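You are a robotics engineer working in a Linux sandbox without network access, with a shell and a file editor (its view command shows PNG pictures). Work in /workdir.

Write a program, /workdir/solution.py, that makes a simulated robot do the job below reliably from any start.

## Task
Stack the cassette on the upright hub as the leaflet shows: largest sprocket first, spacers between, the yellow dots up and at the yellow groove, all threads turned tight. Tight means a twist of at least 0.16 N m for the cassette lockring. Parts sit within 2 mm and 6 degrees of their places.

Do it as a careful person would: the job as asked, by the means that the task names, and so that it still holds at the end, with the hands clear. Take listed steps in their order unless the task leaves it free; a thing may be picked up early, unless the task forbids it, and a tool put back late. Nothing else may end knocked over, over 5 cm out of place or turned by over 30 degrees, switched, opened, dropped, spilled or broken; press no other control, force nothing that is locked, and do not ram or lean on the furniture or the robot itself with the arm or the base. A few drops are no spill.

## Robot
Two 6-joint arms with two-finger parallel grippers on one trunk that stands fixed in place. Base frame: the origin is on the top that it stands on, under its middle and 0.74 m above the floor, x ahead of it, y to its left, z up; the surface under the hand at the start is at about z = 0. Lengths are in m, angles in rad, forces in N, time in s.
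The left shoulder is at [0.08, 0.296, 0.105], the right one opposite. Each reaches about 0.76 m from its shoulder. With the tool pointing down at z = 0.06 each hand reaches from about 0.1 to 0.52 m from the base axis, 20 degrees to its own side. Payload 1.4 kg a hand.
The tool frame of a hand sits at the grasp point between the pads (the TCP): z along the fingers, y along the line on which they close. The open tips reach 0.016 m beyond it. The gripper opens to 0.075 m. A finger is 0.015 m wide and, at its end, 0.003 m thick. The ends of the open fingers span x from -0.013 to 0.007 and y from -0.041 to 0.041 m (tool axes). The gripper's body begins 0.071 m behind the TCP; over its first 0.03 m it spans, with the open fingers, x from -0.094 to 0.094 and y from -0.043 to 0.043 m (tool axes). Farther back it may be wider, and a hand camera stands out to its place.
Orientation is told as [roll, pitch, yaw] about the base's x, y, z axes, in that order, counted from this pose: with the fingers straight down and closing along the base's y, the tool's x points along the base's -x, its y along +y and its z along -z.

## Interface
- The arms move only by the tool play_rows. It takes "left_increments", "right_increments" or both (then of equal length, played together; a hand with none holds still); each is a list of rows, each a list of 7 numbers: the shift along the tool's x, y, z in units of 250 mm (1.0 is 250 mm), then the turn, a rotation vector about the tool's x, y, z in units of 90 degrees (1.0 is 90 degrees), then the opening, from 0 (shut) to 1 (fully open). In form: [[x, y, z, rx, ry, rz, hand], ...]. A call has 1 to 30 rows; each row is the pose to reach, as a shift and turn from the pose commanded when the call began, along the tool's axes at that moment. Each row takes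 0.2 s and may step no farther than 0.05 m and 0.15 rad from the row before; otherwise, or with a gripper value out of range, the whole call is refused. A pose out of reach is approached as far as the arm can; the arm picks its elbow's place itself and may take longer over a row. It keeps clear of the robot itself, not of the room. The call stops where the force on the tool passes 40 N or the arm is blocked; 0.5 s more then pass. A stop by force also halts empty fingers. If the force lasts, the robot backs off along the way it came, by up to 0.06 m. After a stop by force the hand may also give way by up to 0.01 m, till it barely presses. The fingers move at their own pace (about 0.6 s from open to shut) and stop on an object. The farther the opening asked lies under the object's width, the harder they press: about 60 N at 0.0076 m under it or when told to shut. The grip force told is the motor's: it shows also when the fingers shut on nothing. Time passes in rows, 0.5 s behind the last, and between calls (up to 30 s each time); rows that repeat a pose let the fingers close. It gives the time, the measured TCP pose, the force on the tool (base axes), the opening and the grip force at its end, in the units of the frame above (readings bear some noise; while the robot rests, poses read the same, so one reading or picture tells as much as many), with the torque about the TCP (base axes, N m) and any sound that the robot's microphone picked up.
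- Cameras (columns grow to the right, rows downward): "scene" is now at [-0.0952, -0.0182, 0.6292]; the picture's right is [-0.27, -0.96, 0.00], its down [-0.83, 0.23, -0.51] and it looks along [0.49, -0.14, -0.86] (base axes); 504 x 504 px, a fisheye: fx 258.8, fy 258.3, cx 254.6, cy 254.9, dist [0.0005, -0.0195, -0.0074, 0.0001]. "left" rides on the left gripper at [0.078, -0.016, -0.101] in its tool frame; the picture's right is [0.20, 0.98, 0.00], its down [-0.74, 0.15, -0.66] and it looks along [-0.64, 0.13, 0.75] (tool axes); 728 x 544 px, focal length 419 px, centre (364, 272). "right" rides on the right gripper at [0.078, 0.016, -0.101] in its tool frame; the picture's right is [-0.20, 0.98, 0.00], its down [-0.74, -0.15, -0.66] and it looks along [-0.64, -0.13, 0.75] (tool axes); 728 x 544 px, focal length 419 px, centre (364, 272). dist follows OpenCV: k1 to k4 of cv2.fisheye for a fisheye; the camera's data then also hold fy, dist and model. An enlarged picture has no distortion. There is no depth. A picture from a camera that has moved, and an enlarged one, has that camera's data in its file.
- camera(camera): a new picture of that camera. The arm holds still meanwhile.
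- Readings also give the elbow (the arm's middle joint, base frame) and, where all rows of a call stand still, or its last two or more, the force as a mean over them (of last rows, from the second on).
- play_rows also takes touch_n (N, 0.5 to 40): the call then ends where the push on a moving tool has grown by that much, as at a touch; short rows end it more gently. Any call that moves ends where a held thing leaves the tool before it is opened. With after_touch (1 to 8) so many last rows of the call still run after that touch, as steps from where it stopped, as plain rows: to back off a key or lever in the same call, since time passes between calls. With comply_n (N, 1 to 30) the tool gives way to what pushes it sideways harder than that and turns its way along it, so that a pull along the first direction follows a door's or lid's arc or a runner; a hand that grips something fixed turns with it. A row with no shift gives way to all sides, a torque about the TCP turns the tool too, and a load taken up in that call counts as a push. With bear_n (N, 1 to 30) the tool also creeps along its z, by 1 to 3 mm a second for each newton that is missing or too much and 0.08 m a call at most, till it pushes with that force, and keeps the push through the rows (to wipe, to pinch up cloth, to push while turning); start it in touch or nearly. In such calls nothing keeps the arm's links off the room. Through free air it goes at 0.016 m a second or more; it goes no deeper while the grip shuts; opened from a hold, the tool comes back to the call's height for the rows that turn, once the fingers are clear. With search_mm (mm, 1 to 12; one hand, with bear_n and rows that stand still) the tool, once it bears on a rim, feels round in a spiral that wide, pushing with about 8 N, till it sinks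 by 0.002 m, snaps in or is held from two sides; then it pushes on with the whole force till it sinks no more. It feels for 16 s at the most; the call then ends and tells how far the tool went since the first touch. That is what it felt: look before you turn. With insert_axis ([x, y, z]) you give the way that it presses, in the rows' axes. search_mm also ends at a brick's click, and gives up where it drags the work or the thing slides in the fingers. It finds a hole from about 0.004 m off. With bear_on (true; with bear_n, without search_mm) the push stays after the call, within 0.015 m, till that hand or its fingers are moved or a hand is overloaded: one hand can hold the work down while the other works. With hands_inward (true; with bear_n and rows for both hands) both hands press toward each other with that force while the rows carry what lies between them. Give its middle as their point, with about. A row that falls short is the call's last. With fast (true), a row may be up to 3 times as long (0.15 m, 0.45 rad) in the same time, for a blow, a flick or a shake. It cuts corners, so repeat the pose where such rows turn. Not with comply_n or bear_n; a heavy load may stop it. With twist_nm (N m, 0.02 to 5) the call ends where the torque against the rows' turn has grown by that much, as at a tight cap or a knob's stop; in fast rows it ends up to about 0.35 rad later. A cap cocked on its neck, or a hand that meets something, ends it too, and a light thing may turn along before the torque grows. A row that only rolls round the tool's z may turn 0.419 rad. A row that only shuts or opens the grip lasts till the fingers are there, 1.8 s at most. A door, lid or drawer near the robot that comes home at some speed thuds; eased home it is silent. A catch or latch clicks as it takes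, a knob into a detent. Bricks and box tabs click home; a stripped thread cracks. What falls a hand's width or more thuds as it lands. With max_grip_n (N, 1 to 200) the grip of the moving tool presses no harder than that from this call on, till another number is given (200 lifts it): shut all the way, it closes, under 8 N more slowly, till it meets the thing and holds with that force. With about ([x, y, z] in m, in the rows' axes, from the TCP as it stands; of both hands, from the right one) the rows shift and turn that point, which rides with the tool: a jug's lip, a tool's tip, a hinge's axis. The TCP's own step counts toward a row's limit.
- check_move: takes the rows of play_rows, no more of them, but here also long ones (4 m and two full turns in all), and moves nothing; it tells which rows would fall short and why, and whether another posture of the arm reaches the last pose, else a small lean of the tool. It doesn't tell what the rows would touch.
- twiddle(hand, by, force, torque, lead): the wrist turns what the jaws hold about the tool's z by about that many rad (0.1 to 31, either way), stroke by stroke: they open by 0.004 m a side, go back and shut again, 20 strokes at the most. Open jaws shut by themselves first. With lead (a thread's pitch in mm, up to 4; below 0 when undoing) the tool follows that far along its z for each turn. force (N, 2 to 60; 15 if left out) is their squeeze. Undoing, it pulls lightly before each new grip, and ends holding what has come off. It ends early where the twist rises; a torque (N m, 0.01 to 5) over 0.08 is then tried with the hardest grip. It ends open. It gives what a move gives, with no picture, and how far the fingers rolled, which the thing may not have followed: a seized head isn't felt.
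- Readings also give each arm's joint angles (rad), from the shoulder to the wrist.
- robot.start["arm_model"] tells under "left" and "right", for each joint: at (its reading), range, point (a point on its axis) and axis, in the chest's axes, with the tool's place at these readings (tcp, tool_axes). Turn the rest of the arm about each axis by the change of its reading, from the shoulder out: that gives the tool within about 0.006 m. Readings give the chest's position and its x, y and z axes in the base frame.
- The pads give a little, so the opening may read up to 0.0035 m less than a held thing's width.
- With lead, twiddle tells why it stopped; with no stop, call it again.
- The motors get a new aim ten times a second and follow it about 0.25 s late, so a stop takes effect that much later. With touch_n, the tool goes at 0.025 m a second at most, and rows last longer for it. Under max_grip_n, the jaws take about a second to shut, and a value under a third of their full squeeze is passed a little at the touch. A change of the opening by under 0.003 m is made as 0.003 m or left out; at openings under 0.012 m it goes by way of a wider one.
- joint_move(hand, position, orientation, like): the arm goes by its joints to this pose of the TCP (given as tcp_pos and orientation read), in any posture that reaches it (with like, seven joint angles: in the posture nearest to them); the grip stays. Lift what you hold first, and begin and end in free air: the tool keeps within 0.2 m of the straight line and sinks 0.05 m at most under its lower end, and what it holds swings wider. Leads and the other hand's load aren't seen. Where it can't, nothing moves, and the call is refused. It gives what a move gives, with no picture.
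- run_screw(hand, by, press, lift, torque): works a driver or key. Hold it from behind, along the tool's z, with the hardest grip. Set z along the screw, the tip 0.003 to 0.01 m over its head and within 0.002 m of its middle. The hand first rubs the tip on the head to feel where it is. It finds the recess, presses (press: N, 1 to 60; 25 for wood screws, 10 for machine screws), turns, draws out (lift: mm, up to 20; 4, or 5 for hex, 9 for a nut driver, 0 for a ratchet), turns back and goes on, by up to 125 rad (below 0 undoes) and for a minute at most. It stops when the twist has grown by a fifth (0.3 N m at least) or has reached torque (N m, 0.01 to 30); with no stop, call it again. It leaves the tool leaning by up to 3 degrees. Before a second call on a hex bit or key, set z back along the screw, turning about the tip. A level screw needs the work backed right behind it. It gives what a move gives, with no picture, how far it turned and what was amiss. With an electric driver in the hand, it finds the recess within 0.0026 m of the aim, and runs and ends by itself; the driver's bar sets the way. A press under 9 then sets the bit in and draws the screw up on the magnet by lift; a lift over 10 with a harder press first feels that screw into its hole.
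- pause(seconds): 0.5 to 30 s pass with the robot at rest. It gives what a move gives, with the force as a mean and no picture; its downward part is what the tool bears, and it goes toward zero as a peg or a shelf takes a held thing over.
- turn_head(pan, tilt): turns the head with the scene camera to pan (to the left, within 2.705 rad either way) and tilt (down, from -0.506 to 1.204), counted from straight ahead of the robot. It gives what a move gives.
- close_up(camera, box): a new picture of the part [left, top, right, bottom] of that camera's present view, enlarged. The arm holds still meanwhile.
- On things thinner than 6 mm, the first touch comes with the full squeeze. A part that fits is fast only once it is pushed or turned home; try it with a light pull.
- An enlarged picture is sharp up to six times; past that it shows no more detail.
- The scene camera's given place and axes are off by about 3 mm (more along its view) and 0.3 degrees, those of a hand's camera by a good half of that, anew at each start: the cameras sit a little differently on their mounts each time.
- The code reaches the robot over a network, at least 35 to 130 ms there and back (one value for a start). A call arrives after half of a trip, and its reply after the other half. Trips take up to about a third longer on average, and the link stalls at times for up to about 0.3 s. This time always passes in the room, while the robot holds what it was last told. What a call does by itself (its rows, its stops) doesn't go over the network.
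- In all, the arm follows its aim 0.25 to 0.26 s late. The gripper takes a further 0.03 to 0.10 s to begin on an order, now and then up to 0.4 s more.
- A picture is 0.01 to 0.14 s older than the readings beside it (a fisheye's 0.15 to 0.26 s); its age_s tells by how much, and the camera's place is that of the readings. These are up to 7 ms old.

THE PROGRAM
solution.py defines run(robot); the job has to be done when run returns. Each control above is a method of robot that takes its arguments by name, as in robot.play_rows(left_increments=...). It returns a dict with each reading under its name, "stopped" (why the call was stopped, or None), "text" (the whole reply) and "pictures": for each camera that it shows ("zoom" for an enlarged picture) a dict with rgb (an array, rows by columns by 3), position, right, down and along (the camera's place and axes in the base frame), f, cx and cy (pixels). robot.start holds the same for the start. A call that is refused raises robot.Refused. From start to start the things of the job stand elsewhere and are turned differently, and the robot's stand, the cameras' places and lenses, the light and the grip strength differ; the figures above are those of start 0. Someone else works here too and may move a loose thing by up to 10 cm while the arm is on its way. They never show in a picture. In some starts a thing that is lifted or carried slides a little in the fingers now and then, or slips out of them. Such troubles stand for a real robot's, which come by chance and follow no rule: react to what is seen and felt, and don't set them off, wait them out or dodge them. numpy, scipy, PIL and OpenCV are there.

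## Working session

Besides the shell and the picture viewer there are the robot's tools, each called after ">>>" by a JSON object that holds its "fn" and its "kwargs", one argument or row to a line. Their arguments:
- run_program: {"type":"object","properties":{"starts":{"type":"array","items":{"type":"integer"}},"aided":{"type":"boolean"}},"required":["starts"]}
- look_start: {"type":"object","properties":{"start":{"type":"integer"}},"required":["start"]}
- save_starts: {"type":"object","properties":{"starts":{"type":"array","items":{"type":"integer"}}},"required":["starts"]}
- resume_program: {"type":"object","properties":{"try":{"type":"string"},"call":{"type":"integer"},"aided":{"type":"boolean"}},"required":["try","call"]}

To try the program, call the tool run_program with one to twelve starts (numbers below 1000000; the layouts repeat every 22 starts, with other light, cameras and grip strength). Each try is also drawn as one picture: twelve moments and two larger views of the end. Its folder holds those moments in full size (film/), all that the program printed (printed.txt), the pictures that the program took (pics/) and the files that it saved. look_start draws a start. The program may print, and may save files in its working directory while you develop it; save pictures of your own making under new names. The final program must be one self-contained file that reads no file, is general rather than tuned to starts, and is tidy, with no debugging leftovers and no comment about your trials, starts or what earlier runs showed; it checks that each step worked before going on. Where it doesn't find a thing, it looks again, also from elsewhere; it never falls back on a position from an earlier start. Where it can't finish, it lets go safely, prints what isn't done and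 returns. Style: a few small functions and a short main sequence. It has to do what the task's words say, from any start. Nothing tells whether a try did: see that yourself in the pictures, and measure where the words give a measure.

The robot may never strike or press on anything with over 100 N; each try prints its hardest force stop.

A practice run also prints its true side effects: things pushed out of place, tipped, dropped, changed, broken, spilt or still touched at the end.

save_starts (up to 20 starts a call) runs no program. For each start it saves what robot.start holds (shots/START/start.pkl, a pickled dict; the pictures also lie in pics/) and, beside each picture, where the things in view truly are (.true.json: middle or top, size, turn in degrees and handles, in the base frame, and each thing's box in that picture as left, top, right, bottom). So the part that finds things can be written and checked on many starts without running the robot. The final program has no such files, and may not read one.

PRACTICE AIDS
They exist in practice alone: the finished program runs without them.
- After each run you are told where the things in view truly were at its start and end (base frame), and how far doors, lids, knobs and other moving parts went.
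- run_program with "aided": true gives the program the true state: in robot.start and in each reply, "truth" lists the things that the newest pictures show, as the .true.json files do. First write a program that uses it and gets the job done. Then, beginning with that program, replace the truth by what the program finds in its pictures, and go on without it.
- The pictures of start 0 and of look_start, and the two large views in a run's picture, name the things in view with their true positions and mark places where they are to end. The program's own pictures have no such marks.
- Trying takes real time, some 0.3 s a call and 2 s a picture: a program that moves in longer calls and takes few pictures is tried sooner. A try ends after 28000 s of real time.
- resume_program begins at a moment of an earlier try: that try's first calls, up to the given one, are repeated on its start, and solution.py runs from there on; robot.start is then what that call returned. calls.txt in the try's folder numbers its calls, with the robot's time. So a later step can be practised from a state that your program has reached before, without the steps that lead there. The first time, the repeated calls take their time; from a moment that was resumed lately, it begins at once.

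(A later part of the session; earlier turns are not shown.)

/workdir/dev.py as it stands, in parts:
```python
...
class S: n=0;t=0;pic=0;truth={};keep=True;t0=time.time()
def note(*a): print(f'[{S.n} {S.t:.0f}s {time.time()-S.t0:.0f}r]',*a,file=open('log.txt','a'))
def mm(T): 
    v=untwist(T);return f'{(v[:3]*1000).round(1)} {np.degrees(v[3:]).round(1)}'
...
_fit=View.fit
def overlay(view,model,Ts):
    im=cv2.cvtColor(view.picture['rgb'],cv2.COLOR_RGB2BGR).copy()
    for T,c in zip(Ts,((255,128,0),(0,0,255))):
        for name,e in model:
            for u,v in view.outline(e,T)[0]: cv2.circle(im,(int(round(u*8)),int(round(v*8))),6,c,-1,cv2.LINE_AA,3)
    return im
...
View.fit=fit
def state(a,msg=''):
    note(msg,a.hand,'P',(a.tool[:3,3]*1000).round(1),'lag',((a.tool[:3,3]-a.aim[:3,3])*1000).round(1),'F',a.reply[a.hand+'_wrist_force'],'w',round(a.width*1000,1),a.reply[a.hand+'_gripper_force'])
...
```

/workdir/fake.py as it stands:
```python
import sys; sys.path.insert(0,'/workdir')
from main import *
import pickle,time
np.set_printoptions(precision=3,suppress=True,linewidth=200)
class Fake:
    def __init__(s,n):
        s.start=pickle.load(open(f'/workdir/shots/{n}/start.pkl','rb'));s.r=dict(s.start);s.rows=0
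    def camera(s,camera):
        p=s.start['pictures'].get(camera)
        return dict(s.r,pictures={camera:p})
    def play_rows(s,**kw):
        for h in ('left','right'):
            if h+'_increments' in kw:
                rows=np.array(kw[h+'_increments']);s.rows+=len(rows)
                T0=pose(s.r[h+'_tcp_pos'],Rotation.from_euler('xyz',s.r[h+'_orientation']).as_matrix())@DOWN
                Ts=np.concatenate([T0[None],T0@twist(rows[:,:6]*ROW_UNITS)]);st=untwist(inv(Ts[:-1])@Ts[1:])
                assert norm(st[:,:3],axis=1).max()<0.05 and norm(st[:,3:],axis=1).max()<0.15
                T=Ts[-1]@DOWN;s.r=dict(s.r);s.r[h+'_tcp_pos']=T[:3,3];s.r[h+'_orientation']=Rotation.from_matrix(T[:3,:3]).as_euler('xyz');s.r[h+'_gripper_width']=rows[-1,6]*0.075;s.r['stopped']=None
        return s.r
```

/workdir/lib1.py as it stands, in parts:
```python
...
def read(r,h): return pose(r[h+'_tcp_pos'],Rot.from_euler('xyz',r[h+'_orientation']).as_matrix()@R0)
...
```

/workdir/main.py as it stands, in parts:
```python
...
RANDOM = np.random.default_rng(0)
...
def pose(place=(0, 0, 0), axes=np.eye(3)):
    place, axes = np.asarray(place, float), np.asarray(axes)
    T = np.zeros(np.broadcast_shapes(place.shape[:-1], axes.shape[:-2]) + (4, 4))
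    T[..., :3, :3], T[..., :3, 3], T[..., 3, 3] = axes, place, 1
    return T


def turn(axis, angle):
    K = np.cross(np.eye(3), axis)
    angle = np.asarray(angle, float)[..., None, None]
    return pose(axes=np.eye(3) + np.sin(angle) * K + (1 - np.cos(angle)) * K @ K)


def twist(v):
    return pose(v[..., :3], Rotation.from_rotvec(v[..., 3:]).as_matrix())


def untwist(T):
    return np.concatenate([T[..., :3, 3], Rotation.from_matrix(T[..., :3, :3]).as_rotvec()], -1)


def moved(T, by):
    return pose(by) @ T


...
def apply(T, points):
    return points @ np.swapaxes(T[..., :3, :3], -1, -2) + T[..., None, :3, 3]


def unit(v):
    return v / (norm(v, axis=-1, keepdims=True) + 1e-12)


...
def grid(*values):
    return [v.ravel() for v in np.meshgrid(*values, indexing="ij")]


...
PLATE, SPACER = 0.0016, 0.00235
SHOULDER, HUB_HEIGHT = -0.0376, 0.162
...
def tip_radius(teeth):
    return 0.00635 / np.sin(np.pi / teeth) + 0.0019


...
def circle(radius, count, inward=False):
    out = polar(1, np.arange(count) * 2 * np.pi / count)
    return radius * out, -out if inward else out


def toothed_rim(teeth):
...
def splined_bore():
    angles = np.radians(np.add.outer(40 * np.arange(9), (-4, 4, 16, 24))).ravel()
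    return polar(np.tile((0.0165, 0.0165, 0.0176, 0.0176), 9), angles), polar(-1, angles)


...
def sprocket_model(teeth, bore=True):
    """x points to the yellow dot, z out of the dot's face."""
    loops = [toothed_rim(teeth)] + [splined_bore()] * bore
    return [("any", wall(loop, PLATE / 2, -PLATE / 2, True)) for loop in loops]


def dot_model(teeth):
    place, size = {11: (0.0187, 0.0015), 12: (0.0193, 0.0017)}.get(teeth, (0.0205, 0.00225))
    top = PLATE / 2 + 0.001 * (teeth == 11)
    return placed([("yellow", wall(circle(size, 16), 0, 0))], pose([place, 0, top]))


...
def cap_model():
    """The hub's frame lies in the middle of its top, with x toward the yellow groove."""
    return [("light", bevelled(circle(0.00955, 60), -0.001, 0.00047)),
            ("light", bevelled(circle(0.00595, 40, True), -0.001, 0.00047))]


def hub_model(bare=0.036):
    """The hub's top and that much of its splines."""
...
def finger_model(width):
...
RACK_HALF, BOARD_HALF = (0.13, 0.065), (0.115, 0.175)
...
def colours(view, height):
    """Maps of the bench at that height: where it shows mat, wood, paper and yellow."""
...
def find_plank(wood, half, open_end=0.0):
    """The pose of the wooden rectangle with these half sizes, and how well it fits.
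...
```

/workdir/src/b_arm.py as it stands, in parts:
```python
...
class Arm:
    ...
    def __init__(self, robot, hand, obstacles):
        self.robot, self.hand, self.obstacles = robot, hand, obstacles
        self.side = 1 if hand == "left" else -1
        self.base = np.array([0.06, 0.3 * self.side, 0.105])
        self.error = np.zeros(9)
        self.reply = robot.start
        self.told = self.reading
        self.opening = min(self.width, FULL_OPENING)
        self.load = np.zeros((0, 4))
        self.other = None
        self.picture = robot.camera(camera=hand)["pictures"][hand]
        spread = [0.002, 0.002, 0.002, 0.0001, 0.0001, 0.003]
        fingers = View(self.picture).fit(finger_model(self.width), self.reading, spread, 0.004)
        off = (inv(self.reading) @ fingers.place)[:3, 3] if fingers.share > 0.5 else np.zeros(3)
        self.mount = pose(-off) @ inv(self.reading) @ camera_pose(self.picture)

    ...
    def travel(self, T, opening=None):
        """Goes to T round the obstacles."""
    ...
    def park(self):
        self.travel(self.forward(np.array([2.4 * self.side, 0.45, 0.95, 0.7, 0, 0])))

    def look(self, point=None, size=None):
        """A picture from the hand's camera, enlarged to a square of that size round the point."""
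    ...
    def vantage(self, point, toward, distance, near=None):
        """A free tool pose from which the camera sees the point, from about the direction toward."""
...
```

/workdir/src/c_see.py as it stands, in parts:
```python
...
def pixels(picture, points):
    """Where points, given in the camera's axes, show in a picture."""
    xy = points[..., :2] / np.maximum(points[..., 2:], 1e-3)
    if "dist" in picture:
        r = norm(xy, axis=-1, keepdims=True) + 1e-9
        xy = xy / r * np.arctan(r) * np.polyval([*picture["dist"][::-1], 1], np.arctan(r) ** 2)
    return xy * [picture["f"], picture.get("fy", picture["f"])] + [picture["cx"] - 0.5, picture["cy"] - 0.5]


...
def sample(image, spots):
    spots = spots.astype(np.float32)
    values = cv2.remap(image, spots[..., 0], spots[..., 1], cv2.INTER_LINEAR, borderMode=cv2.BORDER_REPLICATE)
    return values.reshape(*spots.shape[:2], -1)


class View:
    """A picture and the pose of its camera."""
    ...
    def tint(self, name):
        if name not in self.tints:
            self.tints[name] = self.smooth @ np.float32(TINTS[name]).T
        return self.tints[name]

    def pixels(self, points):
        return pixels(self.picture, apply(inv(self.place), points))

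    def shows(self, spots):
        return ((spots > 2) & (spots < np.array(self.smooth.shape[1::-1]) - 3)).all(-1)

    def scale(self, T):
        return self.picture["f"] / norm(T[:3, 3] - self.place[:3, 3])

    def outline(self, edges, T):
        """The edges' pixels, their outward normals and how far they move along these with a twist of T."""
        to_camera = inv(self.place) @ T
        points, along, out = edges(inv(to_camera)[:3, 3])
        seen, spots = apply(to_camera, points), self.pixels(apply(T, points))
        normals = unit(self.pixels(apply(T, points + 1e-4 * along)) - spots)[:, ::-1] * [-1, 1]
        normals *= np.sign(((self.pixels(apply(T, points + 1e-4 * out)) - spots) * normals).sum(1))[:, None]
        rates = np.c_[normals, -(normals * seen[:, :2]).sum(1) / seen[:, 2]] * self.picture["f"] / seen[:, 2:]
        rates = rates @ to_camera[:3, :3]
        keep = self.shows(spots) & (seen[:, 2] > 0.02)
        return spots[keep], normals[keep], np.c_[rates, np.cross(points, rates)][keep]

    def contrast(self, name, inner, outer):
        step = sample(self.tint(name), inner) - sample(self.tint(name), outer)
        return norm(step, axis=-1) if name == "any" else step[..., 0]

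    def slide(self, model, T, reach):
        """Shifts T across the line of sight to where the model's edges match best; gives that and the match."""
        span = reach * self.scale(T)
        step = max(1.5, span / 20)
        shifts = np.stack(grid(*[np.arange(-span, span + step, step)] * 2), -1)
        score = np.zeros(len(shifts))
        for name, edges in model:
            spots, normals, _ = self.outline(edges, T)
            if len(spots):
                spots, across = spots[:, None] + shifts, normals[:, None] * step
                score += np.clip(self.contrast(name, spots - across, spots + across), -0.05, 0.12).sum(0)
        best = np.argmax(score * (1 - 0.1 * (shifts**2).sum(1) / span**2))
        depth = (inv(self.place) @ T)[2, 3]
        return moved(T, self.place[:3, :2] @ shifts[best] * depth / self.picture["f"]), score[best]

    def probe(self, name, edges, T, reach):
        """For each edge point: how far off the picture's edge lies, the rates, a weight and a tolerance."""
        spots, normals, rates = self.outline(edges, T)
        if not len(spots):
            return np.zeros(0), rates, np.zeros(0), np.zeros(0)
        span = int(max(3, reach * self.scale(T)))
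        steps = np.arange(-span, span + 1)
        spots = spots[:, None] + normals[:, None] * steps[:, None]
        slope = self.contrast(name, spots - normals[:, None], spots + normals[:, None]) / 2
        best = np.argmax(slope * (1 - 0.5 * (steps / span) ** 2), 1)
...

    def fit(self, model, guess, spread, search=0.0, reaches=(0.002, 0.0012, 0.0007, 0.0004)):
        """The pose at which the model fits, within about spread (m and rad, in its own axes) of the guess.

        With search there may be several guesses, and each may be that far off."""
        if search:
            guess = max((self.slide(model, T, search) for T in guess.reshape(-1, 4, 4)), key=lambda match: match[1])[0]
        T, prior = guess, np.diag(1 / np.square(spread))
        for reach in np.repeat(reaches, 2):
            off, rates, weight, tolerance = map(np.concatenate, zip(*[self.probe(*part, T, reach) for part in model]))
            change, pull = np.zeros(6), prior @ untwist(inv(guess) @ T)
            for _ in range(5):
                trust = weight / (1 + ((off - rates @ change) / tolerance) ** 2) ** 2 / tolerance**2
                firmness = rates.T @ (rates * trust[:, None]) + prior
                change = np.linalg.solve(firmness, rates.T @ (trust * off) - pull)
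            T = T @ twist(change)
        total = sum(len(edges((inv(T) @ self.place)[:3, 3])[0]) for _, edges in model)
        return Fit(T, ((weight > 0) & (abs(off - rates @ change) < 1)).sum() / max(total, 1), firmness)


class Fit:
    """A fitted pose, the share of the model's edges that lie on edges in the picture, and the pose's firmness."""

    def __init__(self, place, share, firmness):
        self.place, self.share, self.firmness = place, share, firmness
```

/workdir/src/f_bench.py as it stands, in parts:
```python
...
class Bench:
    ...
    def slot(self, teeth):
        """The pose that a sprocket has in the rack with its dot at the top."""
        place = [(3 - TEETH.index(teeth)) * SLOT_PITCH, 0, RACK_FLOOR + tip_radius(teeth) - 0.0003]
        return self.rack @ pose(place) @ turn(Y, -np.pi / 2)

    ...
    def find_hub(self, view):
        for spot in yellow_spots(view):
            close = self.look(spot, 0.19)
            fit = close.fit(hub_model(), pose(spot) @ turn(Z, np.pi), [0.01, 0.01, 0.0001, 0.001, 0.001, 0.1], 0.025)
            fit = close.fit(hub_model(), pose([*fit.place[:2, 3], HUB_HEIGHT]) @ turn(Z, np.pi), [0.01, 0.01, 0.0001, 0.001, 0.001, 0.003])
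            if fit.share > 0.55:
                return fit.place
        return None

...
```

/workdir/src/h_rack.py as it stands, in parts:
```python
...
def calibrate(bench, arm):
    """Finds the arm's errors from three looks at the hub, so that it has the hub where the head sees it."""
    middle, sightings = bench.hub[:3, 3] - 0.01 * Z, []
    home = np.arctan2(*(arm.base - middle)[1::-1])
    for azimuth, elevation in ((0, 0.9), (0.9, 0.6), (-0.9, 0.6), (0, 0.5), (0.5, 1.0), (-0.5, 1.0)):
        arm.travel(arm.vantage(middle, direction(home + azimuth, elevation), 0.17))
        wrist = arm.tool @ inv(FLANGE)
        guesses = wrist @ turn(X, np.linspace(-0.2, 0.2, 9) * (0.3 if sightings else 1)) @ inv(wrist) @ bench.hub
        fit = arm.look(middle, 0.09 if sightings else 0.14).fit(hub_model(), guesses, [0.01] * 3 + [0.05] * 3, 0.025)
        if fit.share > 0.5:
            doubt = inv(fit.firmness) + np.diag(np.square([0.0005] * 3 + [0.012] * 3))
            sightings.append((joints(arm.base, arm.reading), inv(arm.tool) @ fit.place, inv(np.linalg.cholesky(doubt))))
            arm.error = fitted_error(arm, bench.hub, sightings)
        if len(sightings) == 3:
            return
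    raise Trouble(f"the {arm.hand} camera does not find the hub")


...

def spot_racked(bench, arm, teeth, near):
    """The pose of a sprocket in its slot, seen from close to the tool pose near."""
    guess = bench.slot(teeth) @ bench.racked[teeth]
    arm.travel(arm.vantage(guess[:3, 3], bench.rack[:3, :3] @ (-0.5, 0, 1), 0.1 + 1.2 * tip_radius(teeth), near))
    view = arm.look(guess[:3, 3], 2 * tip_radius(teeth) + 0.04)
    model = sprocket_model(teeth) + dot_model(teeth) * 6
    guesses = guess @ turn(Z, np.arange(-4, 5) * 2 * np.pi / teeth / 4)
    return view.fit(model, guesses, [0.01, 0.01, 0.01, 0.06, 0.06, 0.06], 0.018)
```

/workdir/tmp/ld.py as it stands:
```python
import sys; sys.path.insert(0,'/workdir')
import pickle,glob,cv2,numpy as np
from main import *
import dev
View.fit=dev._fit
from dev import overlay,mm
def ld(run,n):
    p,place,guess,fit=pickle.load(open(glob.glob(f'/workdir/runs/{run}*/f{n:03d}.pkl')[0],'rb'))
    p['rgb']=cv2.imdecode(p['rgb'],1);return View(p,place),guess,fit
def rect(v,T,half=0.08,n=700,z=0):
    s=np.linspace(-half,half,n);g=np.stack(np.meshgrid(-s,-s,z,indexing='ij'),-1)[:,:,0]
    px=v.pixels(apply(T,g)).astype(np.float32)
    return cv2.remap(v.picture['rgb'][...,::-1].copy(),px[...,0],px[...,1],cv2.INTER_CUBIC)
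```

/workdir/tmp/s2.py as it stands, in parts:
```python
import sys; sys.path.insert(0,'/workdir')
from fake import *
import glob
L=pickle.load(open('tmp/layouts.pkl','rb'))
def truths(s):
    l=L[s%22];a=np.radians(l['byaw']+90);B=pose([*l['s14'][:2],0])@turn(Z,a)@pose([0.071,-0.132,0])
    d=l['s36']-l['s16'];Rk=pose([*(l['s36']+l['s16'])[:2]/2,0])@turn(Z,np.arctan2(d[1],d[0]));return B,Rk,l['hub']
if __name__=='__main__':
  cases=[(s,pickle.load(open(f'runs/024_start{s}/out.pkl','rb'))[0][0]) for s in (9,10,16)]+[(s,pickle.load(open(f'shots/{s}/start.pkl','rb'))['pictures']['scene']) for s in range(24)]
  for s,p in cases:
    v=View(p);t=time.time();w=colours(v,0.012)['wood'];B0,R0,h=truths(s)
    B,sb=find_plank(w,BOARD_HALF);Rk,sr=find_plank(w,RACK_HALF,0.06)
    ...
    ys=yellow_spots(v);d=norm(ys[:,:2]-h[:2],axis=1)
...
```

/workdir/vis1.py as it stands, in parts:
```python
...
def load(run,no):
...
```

View /workdir/tmp/a.png

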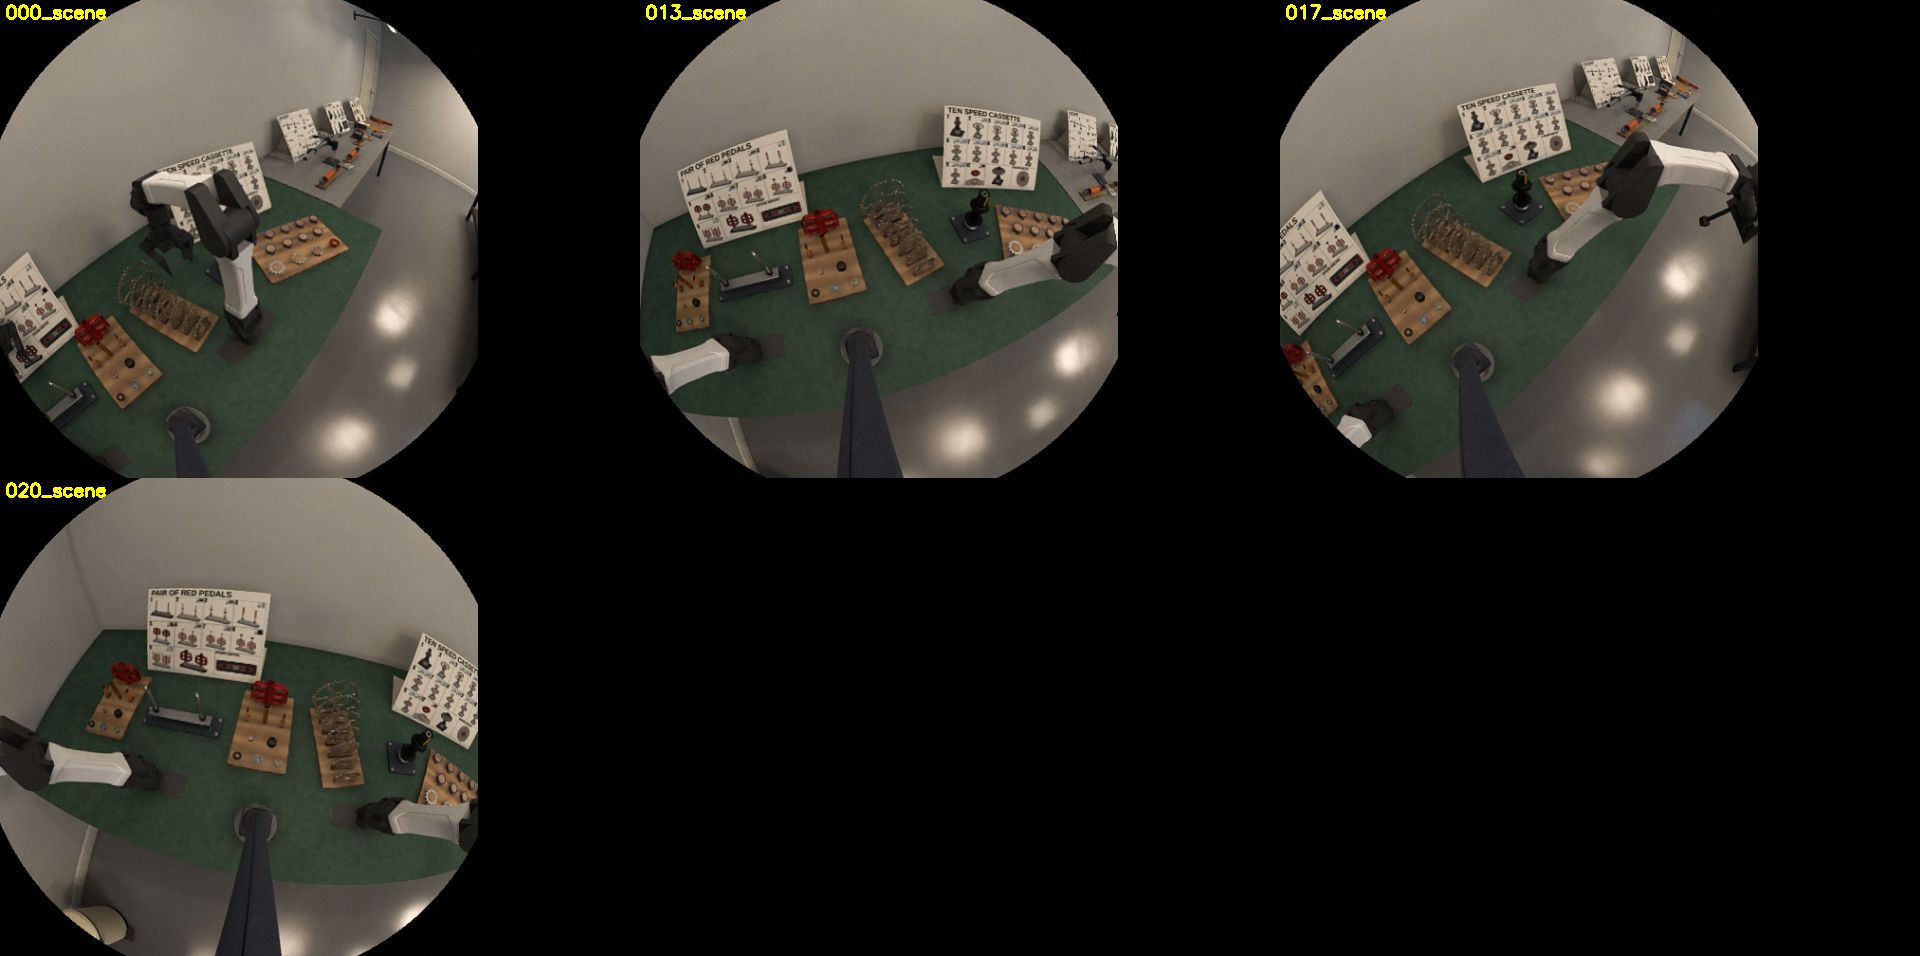

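```bash
cd /workdir && cat > tmp/s3.py <<'EOF'
import sys; sys.path.insert(0,'/workdir/tmp')
from ld import *
from s2 import truths
import json
def pic(path):
    p=json.load(open(path[:-4]+'.json'));p['rgb']=cv2.imread(path)[...,::-1].copy();return p
if __name__=='__main__':
  ims=[]
  for n in (13,17,20):
    v=View(pic(f'runs/025_start16/pics/{n:03d}_scene.png'));w=colours(v,0.012)['wood'];B0,R0,h=truths(16)
    B,sb=find_plank(w,BOARD_HALF);Rk,sr=find_plank(w,RACK_HALF,0.06)
    print(n,'board',mm(inv(B0)@B),round(sb,2),'rack',mm(inv(R0)@Rk),round(sr,2));ims.append(w[::-1,::-1]*255)
  cv2.imwrite('tmp/b.png',np.vstack(ims).astype(np.uint8))
EOF
python3 tmp/s3.py
```

```text
13 board [-155.   612.5    0. ] [ 0.  0. 23.] 0.58 rack [-2.5 -2.   0. ] [ 0.   0.  -0.8] 0.91
17 board [-155.   612.5    0. ] [ 0.  0. 23.] 0.57 rack [-1.6  1.9  0. ] [0.  0.  0.7] 0.91
20 board [-155.   612.5    0. ] [ 0.  0. 23.] 0.57 rack [-6.4 -1.2  0. ] [ 0.   0.  -0.8] 0.89
```

```bash
cd /workdir && python3 - <<'EOF'
p='src/c_see.py';s=open(p).read()
a=s.index('    def fit(self, model, guess, spread, search');b=s.index('        T, prior = guess')
s=s[:a]+'''    def find(self, model, guesses, spread, reach):
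        """The best fit from one or more guesses, each of which may be off by reach across the line of sight."""
        starts = sorted((self.slide(model, T, reach) for T in guesses.reshape(-1, 4, 4)), key=lambda start: -start[1])
        return max((self.fit(model, T, spread) for T, _ in starts[:4]), key=lambda fit: fit.share)

    def fit(self, model, guess, spread, reaches=(0.002, 0.0012, 0.0007, 0.0004)):
        """The pose at which the model fits, within about spread (m and rad, in its own axes) of the guess."""
'''+s[b:]
s=s.replace("step = max(1.5, span / 20)","step = max(1.5, span / 20, 0.0005 * self.scale(T))")
open(p,'w').write(s)
p='src/b_arm.py';s=open(p).read()
s=s.replace("View(self.picture).fit(","View(self.picture).find(").replace("[2.4 * self.side, 0.45, 0.95, 0.7, 0, 0]","[2.45 * self.side, 1.0, 0.6, -1.0, 0, 0]")
open(p,'w').write(s)
p='src/f_bench.py';s=open(p).read()
s=s.replace("fit = close.fit(hub_model(), pose(spot)","fit = close.find(hub_model(), pose(spot)")
open(p,'w').write(s)
p='src/h_rack.py';s=open(p).read()
s=s.replace(").fit(hub_model(), guesses",").find(hub_model(), guesses")
a=s.index('def spot_racked')
s=s[:a]+'''def find_sprocket(view, teeth, guess, reach):
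    """Finds the dot first, then the teeth round it."""
    dotted = view.slide(dot_model(teeth), guess, reach)[0] @ pose(0.0205 * X)
    depths, rolls = grid(np.arange(-4, 5) * 0.003, np.radians(np.arange(-10, 11, 2)))
    guesses = moved(dotted, np.outer(depths, unit(dotted[:3, 3] - view.place[:3, 3]))) @ turn(Z, rolls) @ pose(-0.0205 * X)
    return view.find(sprocket_model(teeth) + dot_model(teeth), guesses, [0.005] * 3 + [0.05] * 3, 0.002)


def spot_racked(bench, arm, teeth, near):
    """The pose of a sprocket in its slot, seen from close to the tool pose near."""
    guess = bench.slot(teeth) @ bench.racked[teeth]
    arm.travel(arm.vantage(guess[:3, 3], bench.rack[:3, :3] @ (-0.5, 0, 1), 0.1 + 1.6 * tip_radius(teeth), near))
    return find_sprocket(arm.look(guess[:3, 3], 2 * tip_radius(teeth) + 0.04), teeth, guess, 0.018)
'''
open(p,'w').write(s)
p='dev.py';s=open(p).read()
a=s.index('def fit(self');b=s.index('def state')
s=s[:a]+'''def report(self,model,guess,f):
    g=guess.reshape(-1,4,4);g=g[len(g)//2]
    who=inspect.stack()[2].function;S.pic+=1
    note(f'f{S.pic:03d}',who,'share',round(f.share,2),'off',mm(inv(g)@f.place),'at',(f.place[:3,3]*1000).round(1))
    cv2.imwrite(f'f{S.pic:03d}_{who}.jpg',overlay(self,model,[g,f.place]),[1,90])
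    if S.keep: pickle.dump((dict(self.picture,rgb=cv2.imencode('.png',self.picture['rgb'])[1]),self.place,guess,f.place),open(f'f{S.pic:03d}.pkl','wb'))
def fit(self,model,guess,*a,**k):
    f=_fit(self,model,guess,*a,**k)
    if not S.inside: report(self,model,guess,f)
    return f
def find(self,model,guess,*a,**k):
    S.inside=True;f=_find(self,model,guess,*a,**k);S.inside=False
    report(self,model,guess,f)
    return f
_find=View.find;S.inside=False
View.fit=fit;View.find=find
'''+s[b:]
open(p,'w').write(s)
p='tmp/ld.py';s=open(p).read()
s=s.replace("View.fit=dev._fit","View.fit=dev._fit;View.find=dev._find")
open(p,'w').write(s)
EOF
python3 build.py; python3 - <<'EOF'
import sys,time; sys.path.insert(0,'/workdir/tmp')
from ld import *
ims=[]
for n,t in ((8,36),(9,21),(13,36),(14,21)):
    v,g,f=ld('025_start0',n);g=g[len(g)//2];t0=time.time()
    r=find_sprocket(v,t,g,0.018);print(n,r.share,mm(inv(g)@r.place),r.place[:3,3]*1000,time.time()-t0,np.sqrt(np.diag(inv(r.firmness)))*1000)
EOF
```

```text
8 0.322463768115942 [-3.1  7.9 -5.6] [-0.1 -0.4  6.3] [479.68 280.24  83.33] 0.25937390327453613 [0.55 0.13 0.25 1.64 1.47 1.75]
9 0.6569767441860465 [-4.1  6.9 -1.8] [ 0.3  1.8 -0.5] [323.08 268.3   52.12] 0.20466923713684082 [0.41 0.07 0.14 1.24 1.57 2.28]
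13 0.26595744680851063 [ -5.1  11.1 -11.4] [ 0.5 -0.8  3.9] [485.21 283.9   81.37] 0.23323988914489746 [0.71 0.26 0.4  1.86 2.   1.57]
14 0.6114285714285714 [ 4.5  6.7 -6. ] [ 1.3  0.1 -0.7] [327.3  268.43  60.74] 0.2097017765045166 [0.22 0.05 0.17 1.66 2.15 1.81]
```

```bash
cd /workdir && python3 - <<'EOF'
import sys,time; sys.path.insert(0,'/workdir/tmp')
from ld import *
ims=[]
for n,t in ((8,36),(13,36)):
    v,g,f=ld('025_start0',n);g=g[len(g)//2];model=sprocket_model(t)+dot_model(t)
    dotted = v.slide(dot_model(t), g, 0.018)[0] @ pose(0.0205 * X)
    print(mm(inv(g)@dotted@pose(-0.0205*X)))
    res=[]
    for d in np.arange(-30,31,4)*1e-3:
        for r in (-6,-3,0,3,6):
            T=moved(dotted,d*unit(dotted[:3,3]-v.place[:3,3]))@turn(Z,np.radians(r))@pose(-0.0205*X)
            T1,sc=v.slide(model,T,0.002);ft=v.fit(model,T1,[0.005]*3+[0.05]*3);res.append((ft.share,sc,d,r,ft.place))
    res.sort(key=lambda r:-r[0])
    for r in res[:6]: print(round(r[0],2),round(r[1],1),r[2],r[3],mm(inv(g)@r[4]))
    print(sorted([round(r[1],1) for r in res])[-8:])
    h=tip_radius(t)+.005;im=rect(v,res[0][4],h,900,PLATE/2)
    for p in np.r_[toothed_rim(t)[0],splined_bore()[0],[[.0205,0,0]]]: cv2.circle(im,(int(450-p[1]/h*450),int(450-p[0]/h*450)),1,(0,0,255),-1)
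    ims.append(im)
cv2.imwrite('tmp/a.png',np.hstack(ims))
EOF
```

```text
[-0.8 10.5 -3.9] [0. 0. 0.]
0.36 13.6 0.002 3 [-1.7  9.2 -4.4] [ 0.1 -0.5  2.1]
0.34 15.4 0.002 6 [-3.6  7.9 -5.8] [-0.1 -0.4  6.2]
0.33 15.0 0.01 6 [-6.4  8.2 -7.3] [ 0.1 -0.1  6.2]
0.32 12.8 0.002 -3 [-1.4 10.5 -4.5] [-0.4 -0.6 -2.1]
0.32 13.6 0.002 0 [-3.2 10.2 -5.2] [-0.1 -0.4 -0.2]
0.32 13.7 0.006 0 [-3.  10.2 -5.1] [-0.2 -0.4 -0.2]
[np.float64(13.8), np.float64(13.8), np.float64(14.0), np.float64(14.1), np.float64(14.7), np.float64(15.0), np.float64(15.4), np.float64(15.6)]
[ 3.1 10.5 -6.2] [0. 0. 0.]
0.37 10.3 -0.006 0 [ 2.9 10.  -5.6] [ 0.7  0.7 -0. ]
0.29 12.0 0.006 0 [ 1.2 10.3 -6.9] [-0.6 -0.1  0. ]
0.28 11.6 -0.002 0 [ 1.4 10.2 -6.8] [-0.5 -0.1 -0. ]
0.28 12.3 0.002 0 [ 1.3 10.3 -6.9] [-0.6 -0.1  0. ]
0.28 11.1 -0.002 -3 [ 8.6  9.2 -2.8] [ 0.2 -1.6 -2.8]
0.27 11.9 0.014 0 [ -8.   13.4 -13.1] [ 0.7 -0.4  0.2]
[np.float64(12.6), np.float64(12.8), np.float64(12.8), np.float64(12.9), np.float64(12.9), np.float64(13.2), np.float64(13.2), np.float64(13.7)]
```

View /workdir/tmp/a.png

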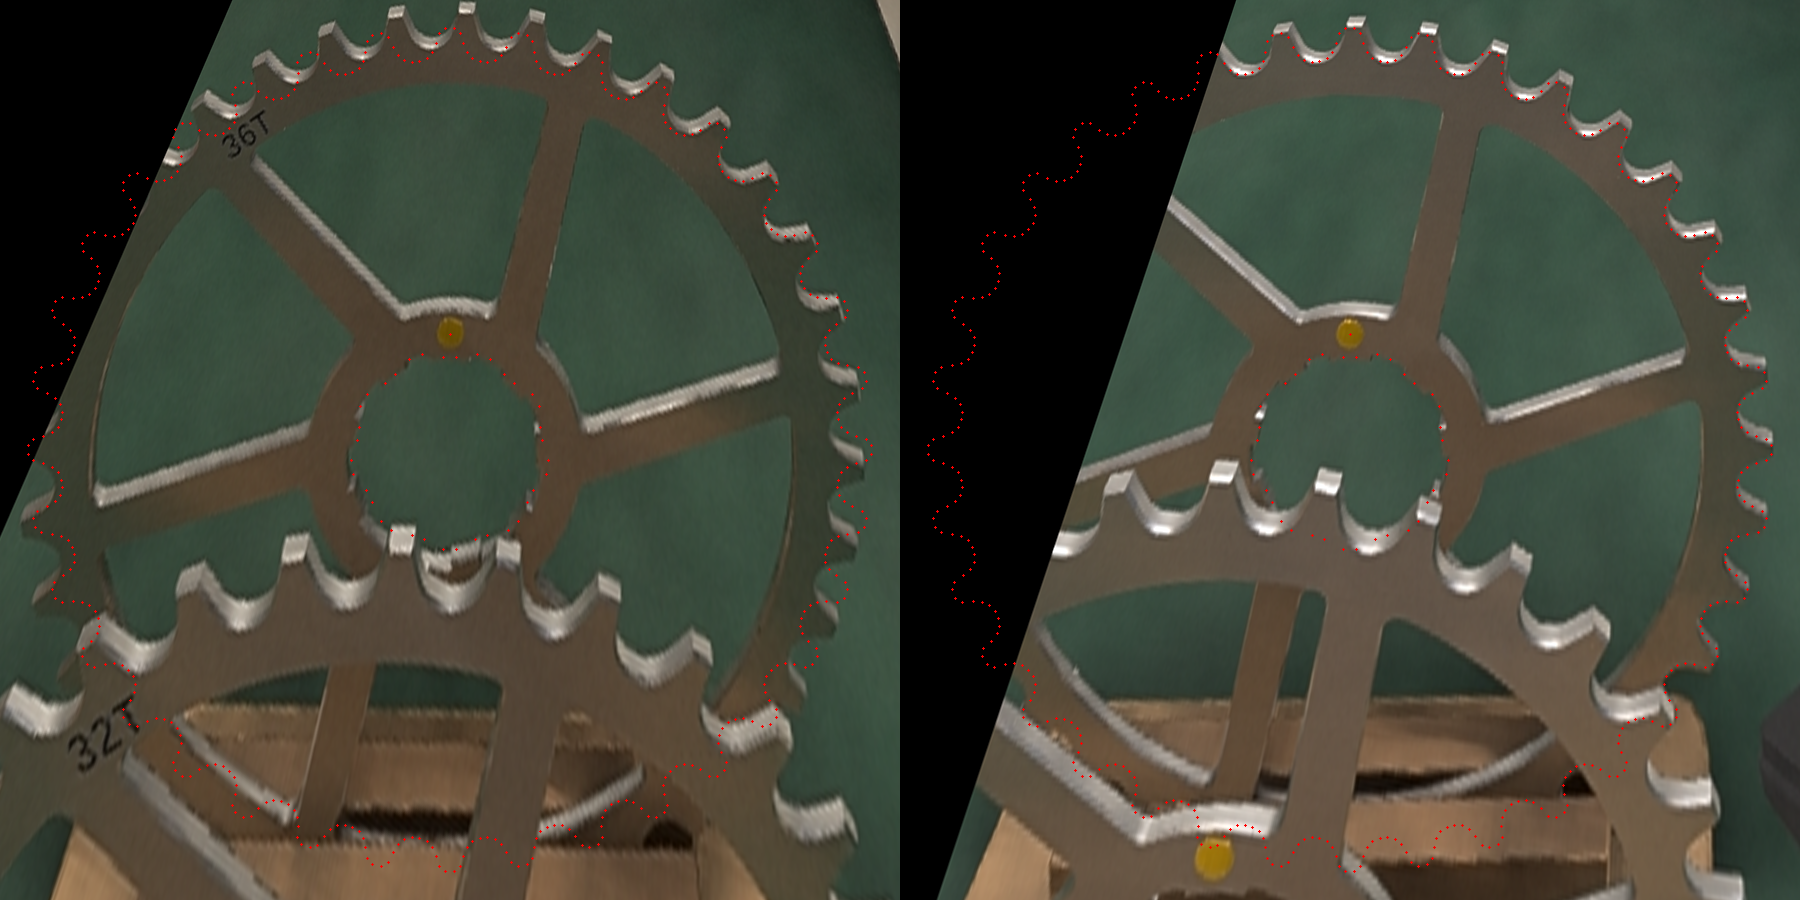

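```bash
cd /workdir && python3 - <<'EOF'
p='src/c_see.py';s=open(p).read()
a=s.index('    def outline(self');b=s.index('class Fit:')
s=s[:a]+'''    def outline(self, edges, T):
        """The edge points that count from here, their pixels and their outward normals in the picture."""
        points, along, out = edges((inv(T) @ self.place)[:3, 3])
        spots, ahead, outside = (self.pixels(apply(T, points + 1e-4 * step)) for step in (0, along, out))
        normals = unit(ahead - spots)[:, ::-1] * [-1, 1]
        return points, spots, normals * np.sign(((outside - spots) * normals).sum(1))[:, None]

    def contrast(self, name, spots, across):
        step = sample(self.tint(name), spots - across) - sample(self.tint(name), spots + across)
        return (norm(step, axis=-1) if name == "any" else step[..., 0]) * self.shows(spots)

    def ranked(self, model, T, poses, blur):
        """The poses near T, in the order of how well the model's edges lie on edges in the picture."""
        score = 0
        for name, edges in model:
            points, _, normals = self.outline(edges, T)
            if len(points):
                spots = pixels(self.picture, apply(np.float32(inv(self.place) @ poses), np.float32(points)))
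                score += np.clip(self.contrast(name, spots, normals * max(1.5, blur * self.scale(T))), -0.05, 0.12).sum(1)
        return poses[np.argsort(-score)]

    def slide(self, model, T, reach):
        """Shifts T across the line of sight to where the model matches best."""
        shifts = np.stack(grid(*[np.linspace(-reach, reach, 41)] * 2), -1)
        return self.ranked(model, T, moved(T, shifts[norm(shifts, axis=1) <= reach] @ self.place[:3, :2].T), reach / 20)[0]

    def find(self, mark, model, guess, reach, spread):
        """Finds a mark of the model within reach of the guess, then the pose round it that fits best."""
        T = self.slide(mark, guess, reach)
        pivot = pose(self.outline(mark[0][1], T)[0].mean(0))
        sight = unit((T @ pivot)[:3, 3] - self.place[:3, 3])
        depths = RANDOM.normal(size=2500) / norm(sight @ T[:3, :3] / spread[:3])
        turns = twist(RANDOM.normal(size=(2500, 6)) * np.r_[0.0003, 0.0003, 0.0003, spread[3:]])
        starts = self.ranked(model, T, moved(T @ pivot, np.outer(depths, sight)) @ turns @ inv(pivot), 0.0007)
        return max((self.fit(model, start, spread, T) for start in starts[:4]), key=lambda fit: fit.share)

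    def probe(self, name, edges, T, reach):
        """For each edge point: how far off the picture's edge lies, how that changes with T, a weight and a tolerance."""
        points, spots, normals = self.outline(edges, T)
        if not len(points):
            return np.zeros(0), np.zeros((0, 6)), np.zeros(0), np.zeros(0)
        rates = np.stack([((self.pixels(apply(T, points + 1e-4 * e)) - spots) * normals).sum(1) for e in (X, Y, Z)], 1) * 1e4
        span = int(max(3, reach * self.scale(T)))
        steps = np.arange(-span, span + 1)
        slope = self.contrast(name, spots[:, None] + normals[:, None] * steps[:, None], normals[:, None]) / 2
        best = np.argmax(slope * (1 - 0.5 * (steps / span) ** 2), 1)
        inner = np.clip(best, 1, 2 * span - 1)
        a, b, c = (slope[np.arange(len(best)), inner + i] for i in (-1, 0, 1))
        off = steps[inner] + np.clip((a - c) / (2 * (a - 2 * b + c) - 1e-9), -1, 1)
        weight = ((best == inner) & (b > 0.008)) * np.minimum(b / 0.03, 1)
        return off, np.c_[rates, np.cross(points, rates)], weight, np.full(len(off), max(1, span / 4))

    def fit(self, model, T, spread, guess=None):
        """The pose near T at which the model fits, within about spread (m and rad, in its own axes) of the guess."""
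        guess, prior = T if guess is None else guess, np.diag(1 / np.square(spread))
        for reach in np.repeat((0.002, 0.0012, 0.0007, 0.0004), 2):
            off, rates, weight, tolerance = map(np.concatenate, zip(*[self.probe(*part, T, reach) for part in model]))
            change, pull = np.zeros(6), prior @ untwist(inv(guess) @ T)
            for _ in range(5):
                trust = weight / (1 + ((off - rates @ change) / tolerance) ** 2) ** 2 / tolerance**2
                firmness = rates.T @ (rates * trust[:, None]) + prior
                change = np.linalg.solve(firmness, rates.T @ (trust * off) - pull)
            T = T @ twist(change)
        return Fit(T, np.mean((weight > 0) & (abs(off - rates @ change) < 1)), firmness)


'''+s[b:]
s=s.replace("return xy * [picture[\"f\"], picture.get(\"fy\", picture[\"f\"])] + [picture[\"cx\"] - 0.5, picture[\"cy\"] - 0.5]",
"focal, centre = np.float32([[picture[\"f\"], picture.get(\"fy\", picture[\"f\"])], [picture[\"cx\"], picture[\"cy\"]]])\n    return xy * focal + centre - 0.5")
open(p,'w').write(s)
p='src/b_arm.py';s=open(p).read()
s=s.replace("""        spread = [0.002, 0.002, 0.002, 0.0001, 0.0001, 0.003]
        fingers = View(self.picture).find(finger_model(self.width), self.reading, spread, 0.004)
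""","""        view, model = View(self.picture), finger_model(self.width)
        fingers = view.fit(model, view.slide(model, self.reading, 0.005), [0.002, 0.002, 0.002, 0.0001, 0.0001, 0.003])
""")
open(p,'w').write(s)
p='src/f_bench.py';s=open(p).read()
s=s.replace("fit = close.find(hub_model(), pose(spot) @ turn(Z, np.pi), [0.01, 0.01, 0.0001, 0.001, 0.001, 0.1], 0.025)",
"fit = close.fit(hub_model(), close.slide(hub_model(), pose(spot) @ turn(Z, np.pi), 0.025), [0.01] * 3 + [0.001] * 3)\n            sight = fit.place[:3, 3] - close.place[:3, 3]\n            top = moved(fit.place, sight / sight[2] * (HUB_HEIGHT - fit.place[2, 3]))")
s=s.replace("fit = close.fit(hub_model(), pose([*fit.place[:2, 3], HUB_HEIGHT]) @ turn(Z, np.pi), [0.01, 0.01, 0.0001, 0.001, 0.001, 0.003])","fit = close.fit(hub_model(), top, [0.01, 0.01, 0.0001, 0.001, 0.001, 0.003])")
open(p,'w').write(s)
p='src/h_rack.py';s=open(p).read()
a=s.index('        wrist = arm.tool @ inv');b=s.index('        if fit.share > 0.5')
s=s[:a]+'''        view = arm.look(middle, 0.09 if sightings else 0.14)
        fit = view.find(cap_model(), hub_model(), bench.hub, 0.03, [0.008] * 3 + [0.03 if sightings else 0.08] * 3)
'''+s[b:]
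a=s.index('def find_sprocket');b=s.index('def spot_racked')
s=s[:a]+'''def find_sprocket(view, teeth, guess, reach, spread):
    return view.find(dot_model(teeth), sprocket_model(teeth) + dot_model(teeth), guess, reach, spread)


'''+s[b:]
s=s.replace("teeth, guess, 0.018)","teeth, guess, 0.02, [0.006] * 3 + [0.03, 0.03, 0.06])")
open(p,'w').write(s)
p='dev.py';s=open(p).read()
s=s.replace("view.outline(e,T)[0]","view.outline(e,T)[1].clip(-999,3000)").replace("""def find(self,model,guess,*a,**k):
    S.inside=True;f=_find(self,model,guess,*a,**k)""","""def find(self,mark,model,guess,*a,**k):
    S.inside=True;f=_find(self,mark,model,guess,*a,**k)""")
open(p,'w').write(s)
EOF
python3 build.py; python3 - <<'EOF'
import sys,time; sys.path.insert(0,'/workdir/tmp')
from ld import *
ims=[]
for n,t in ((8,36),(9,21),(13,36),(14,21)):
  for k in range(3):
    v,g,f=ld('025_start0',n);g=g[len(g)//2];t0=time.time()
    r=find_sprocket(v,t,g,0.02,[0.006] * 3 + [0.03, 0.03, 0.06]);print(n,round(r.share,2),mm(inv(g)@r.place),r.place[:3,3]*1000,round(time.time()-t0,2),np.sqrt(np.diag(inv(r.firmness)))*1000)
for n in (5,6,7,10,11,12):
  for k in range(2):
    v,g,f=ld('025_start0',n);g=g[len(g)//2];t0=time.time()
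    r=v.find(cap_model(), hub_model(), g, 0.03, [0.008] * 3 + [0.08 if n in (5,10) else 0.03] * 3);print(n,round(r.share,2),mm(inv(g)@r.place),round(time.time()-t0,2),np.sqrt(np.diag(inv(r.firmness)))*1000)
EOF
```

```text
8 0.55 [-4.4 10.2 -5. ] [ 0.5  2.6 -0.3] [478.87 282.54  82.07] 0.14 [0.27 0.06 0.13 1.08 1.37 1.24]
8 0.54 [-4.4 10.2 -5. ] [ 0.5  2.6 -0.3] [478.87 282.54  82.06] 0.12 [0.27 0.06 0.14 1.08 1.37 1.25]
8 0.55 [-4.4 10.2 -5. ] [ 0.5  2.6 -0.3] [478.87 282.54  82.06] 0.12 [0.27 0.06 0.13 1.07 1.37 1.24]
9 0.65 [-4.2  6.9 -1.8] [ 0.3  1.8 -0.5] [323.11 268.3   52.03] 0.09 [0.41 0.07 0.14 1.24 1.56 2.29]
9 0.65 [-4.1  6.9 -1.8] [ 0.3  1.8 -0.5] [323.08 268.3   52.12] 0.09 [0.41 0.07 0.14 1.24 1.56 2.29]
9 0.65 [-4.2  6.9 -1.8] [ 0.3  1.8 -0.5] [323.11 268.3   52.03] 0.09 [0.41 0.07 0.14 1.24 1.57 2.29]
13 0.41 [ 4.   9.9 -4.7] [ 1.5  1.4 -0.7] [478.59 282.19  90.44] 0.14 [0.34 0.09 0.2  1.42 1.61 1.46]
13 0.41 [ 4.   9.9 -4.7] [ 1.6  1.4 -0.7] [478.59 282.19  90.43] 0.15 [0.34 0.09 0.2  1.42 1.62 1.48]
13 0.41 [ 4.   9.9 -4.7] [ 1.5  1.4 -0.7] [478.6  282.19  90.42] 0.14 [0.34 0.09 0.2  1.42 1.61 1.46]
14 0.62 [ 4.5  6.7 -6. ] [ 1.3  0.1 -0.7] [327.3  268.43  60.74] 0.1 [0.22 0.05 0.17 1.66 2.13 1.81]
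14 0.62 [ 4.5  6.7 -6. ] [ 1.3  0.1 -0.7] [327.3  268.43  60.74] 0.1 [0.22 0.05 0.17 1.66 2.13 1.82]
14 0.62 [ 4.5  6.7 -6. ] [ 1.3  0.1 -0.7] [327.29 268.43  60.75] 0.09 [0.22 0.05 0.16 1.66 2.12 1.81]
5 0.84 [-3.5 -2.8  2.5] [ 1.2  2.7 -3.9] 0.13 [0.17 0.16 0.29 5.64 5.2  7.92]
5 0.84 [-3.5 -2.8  2.5] [ 1.2  2.7 -3.9] 0.13 [0.17 0.16 0.29 5.65 5.2  7.93]
6 0.91 [-1.9 -1.5  0.2] [-0.5 -0.3 -0.5] 0.14 [0.19 0.03 0.12 1.62 3.07 2.01]
6 0.91 [-1.9 -1.5  0.2] [-0.5 -0.3 -0.5] 0.14 [0.19 0.03 0.12 1.62 3.07 2.01]
7 0.75 [ 1.1  1.5 -0.5] [ 0.6 -0.4  0.1] 0.13 [ 0.03  0.21  0.14  3.41  2.79 29.67]
7 0.75 [ 1.1  1.5 -0.4] [ 0.6 -0.4  0.1] 0.13 [ 0.03  0.21  0.14  3.41  2.79 29.63]
10 0.9 [-6.7 -6.  -3.5] [-0.4  4.   4.8] 0.13 [ 0.14  0.19  0.29  5.96  4.58 12.08]
10 0.9 [-6.7 -6.  -3.5] [-0.4  4.   4.8] 0.13 [ 0.14  0.19  0.29  5.97  4.59 12.08]
11 0.79 [-1.1 -0.7  3.1] [-0.7  0.4 -0.7] 0.13 [ 0.05  0.2   0.16  2.88  2.63 15.46]
11 0.79 [-1.1 -0.7  3.1] [-0.7  0.4 -0.7] 0.13 [ 0.05  0.2   0.16  2.88  2.63 15.16]
12 0.89 [-1.8  1.3  1.5] [-0.4  0.2  1. ] 0.14 [0.21 0.03 0.13 1.69 3.34 2.07]
12 0.89 [-1.8  1.3  1.5] [-0.4  0.2  1. ] 0.15 [0.21 0.03 0.13 1.69 3.35 2.06]
```

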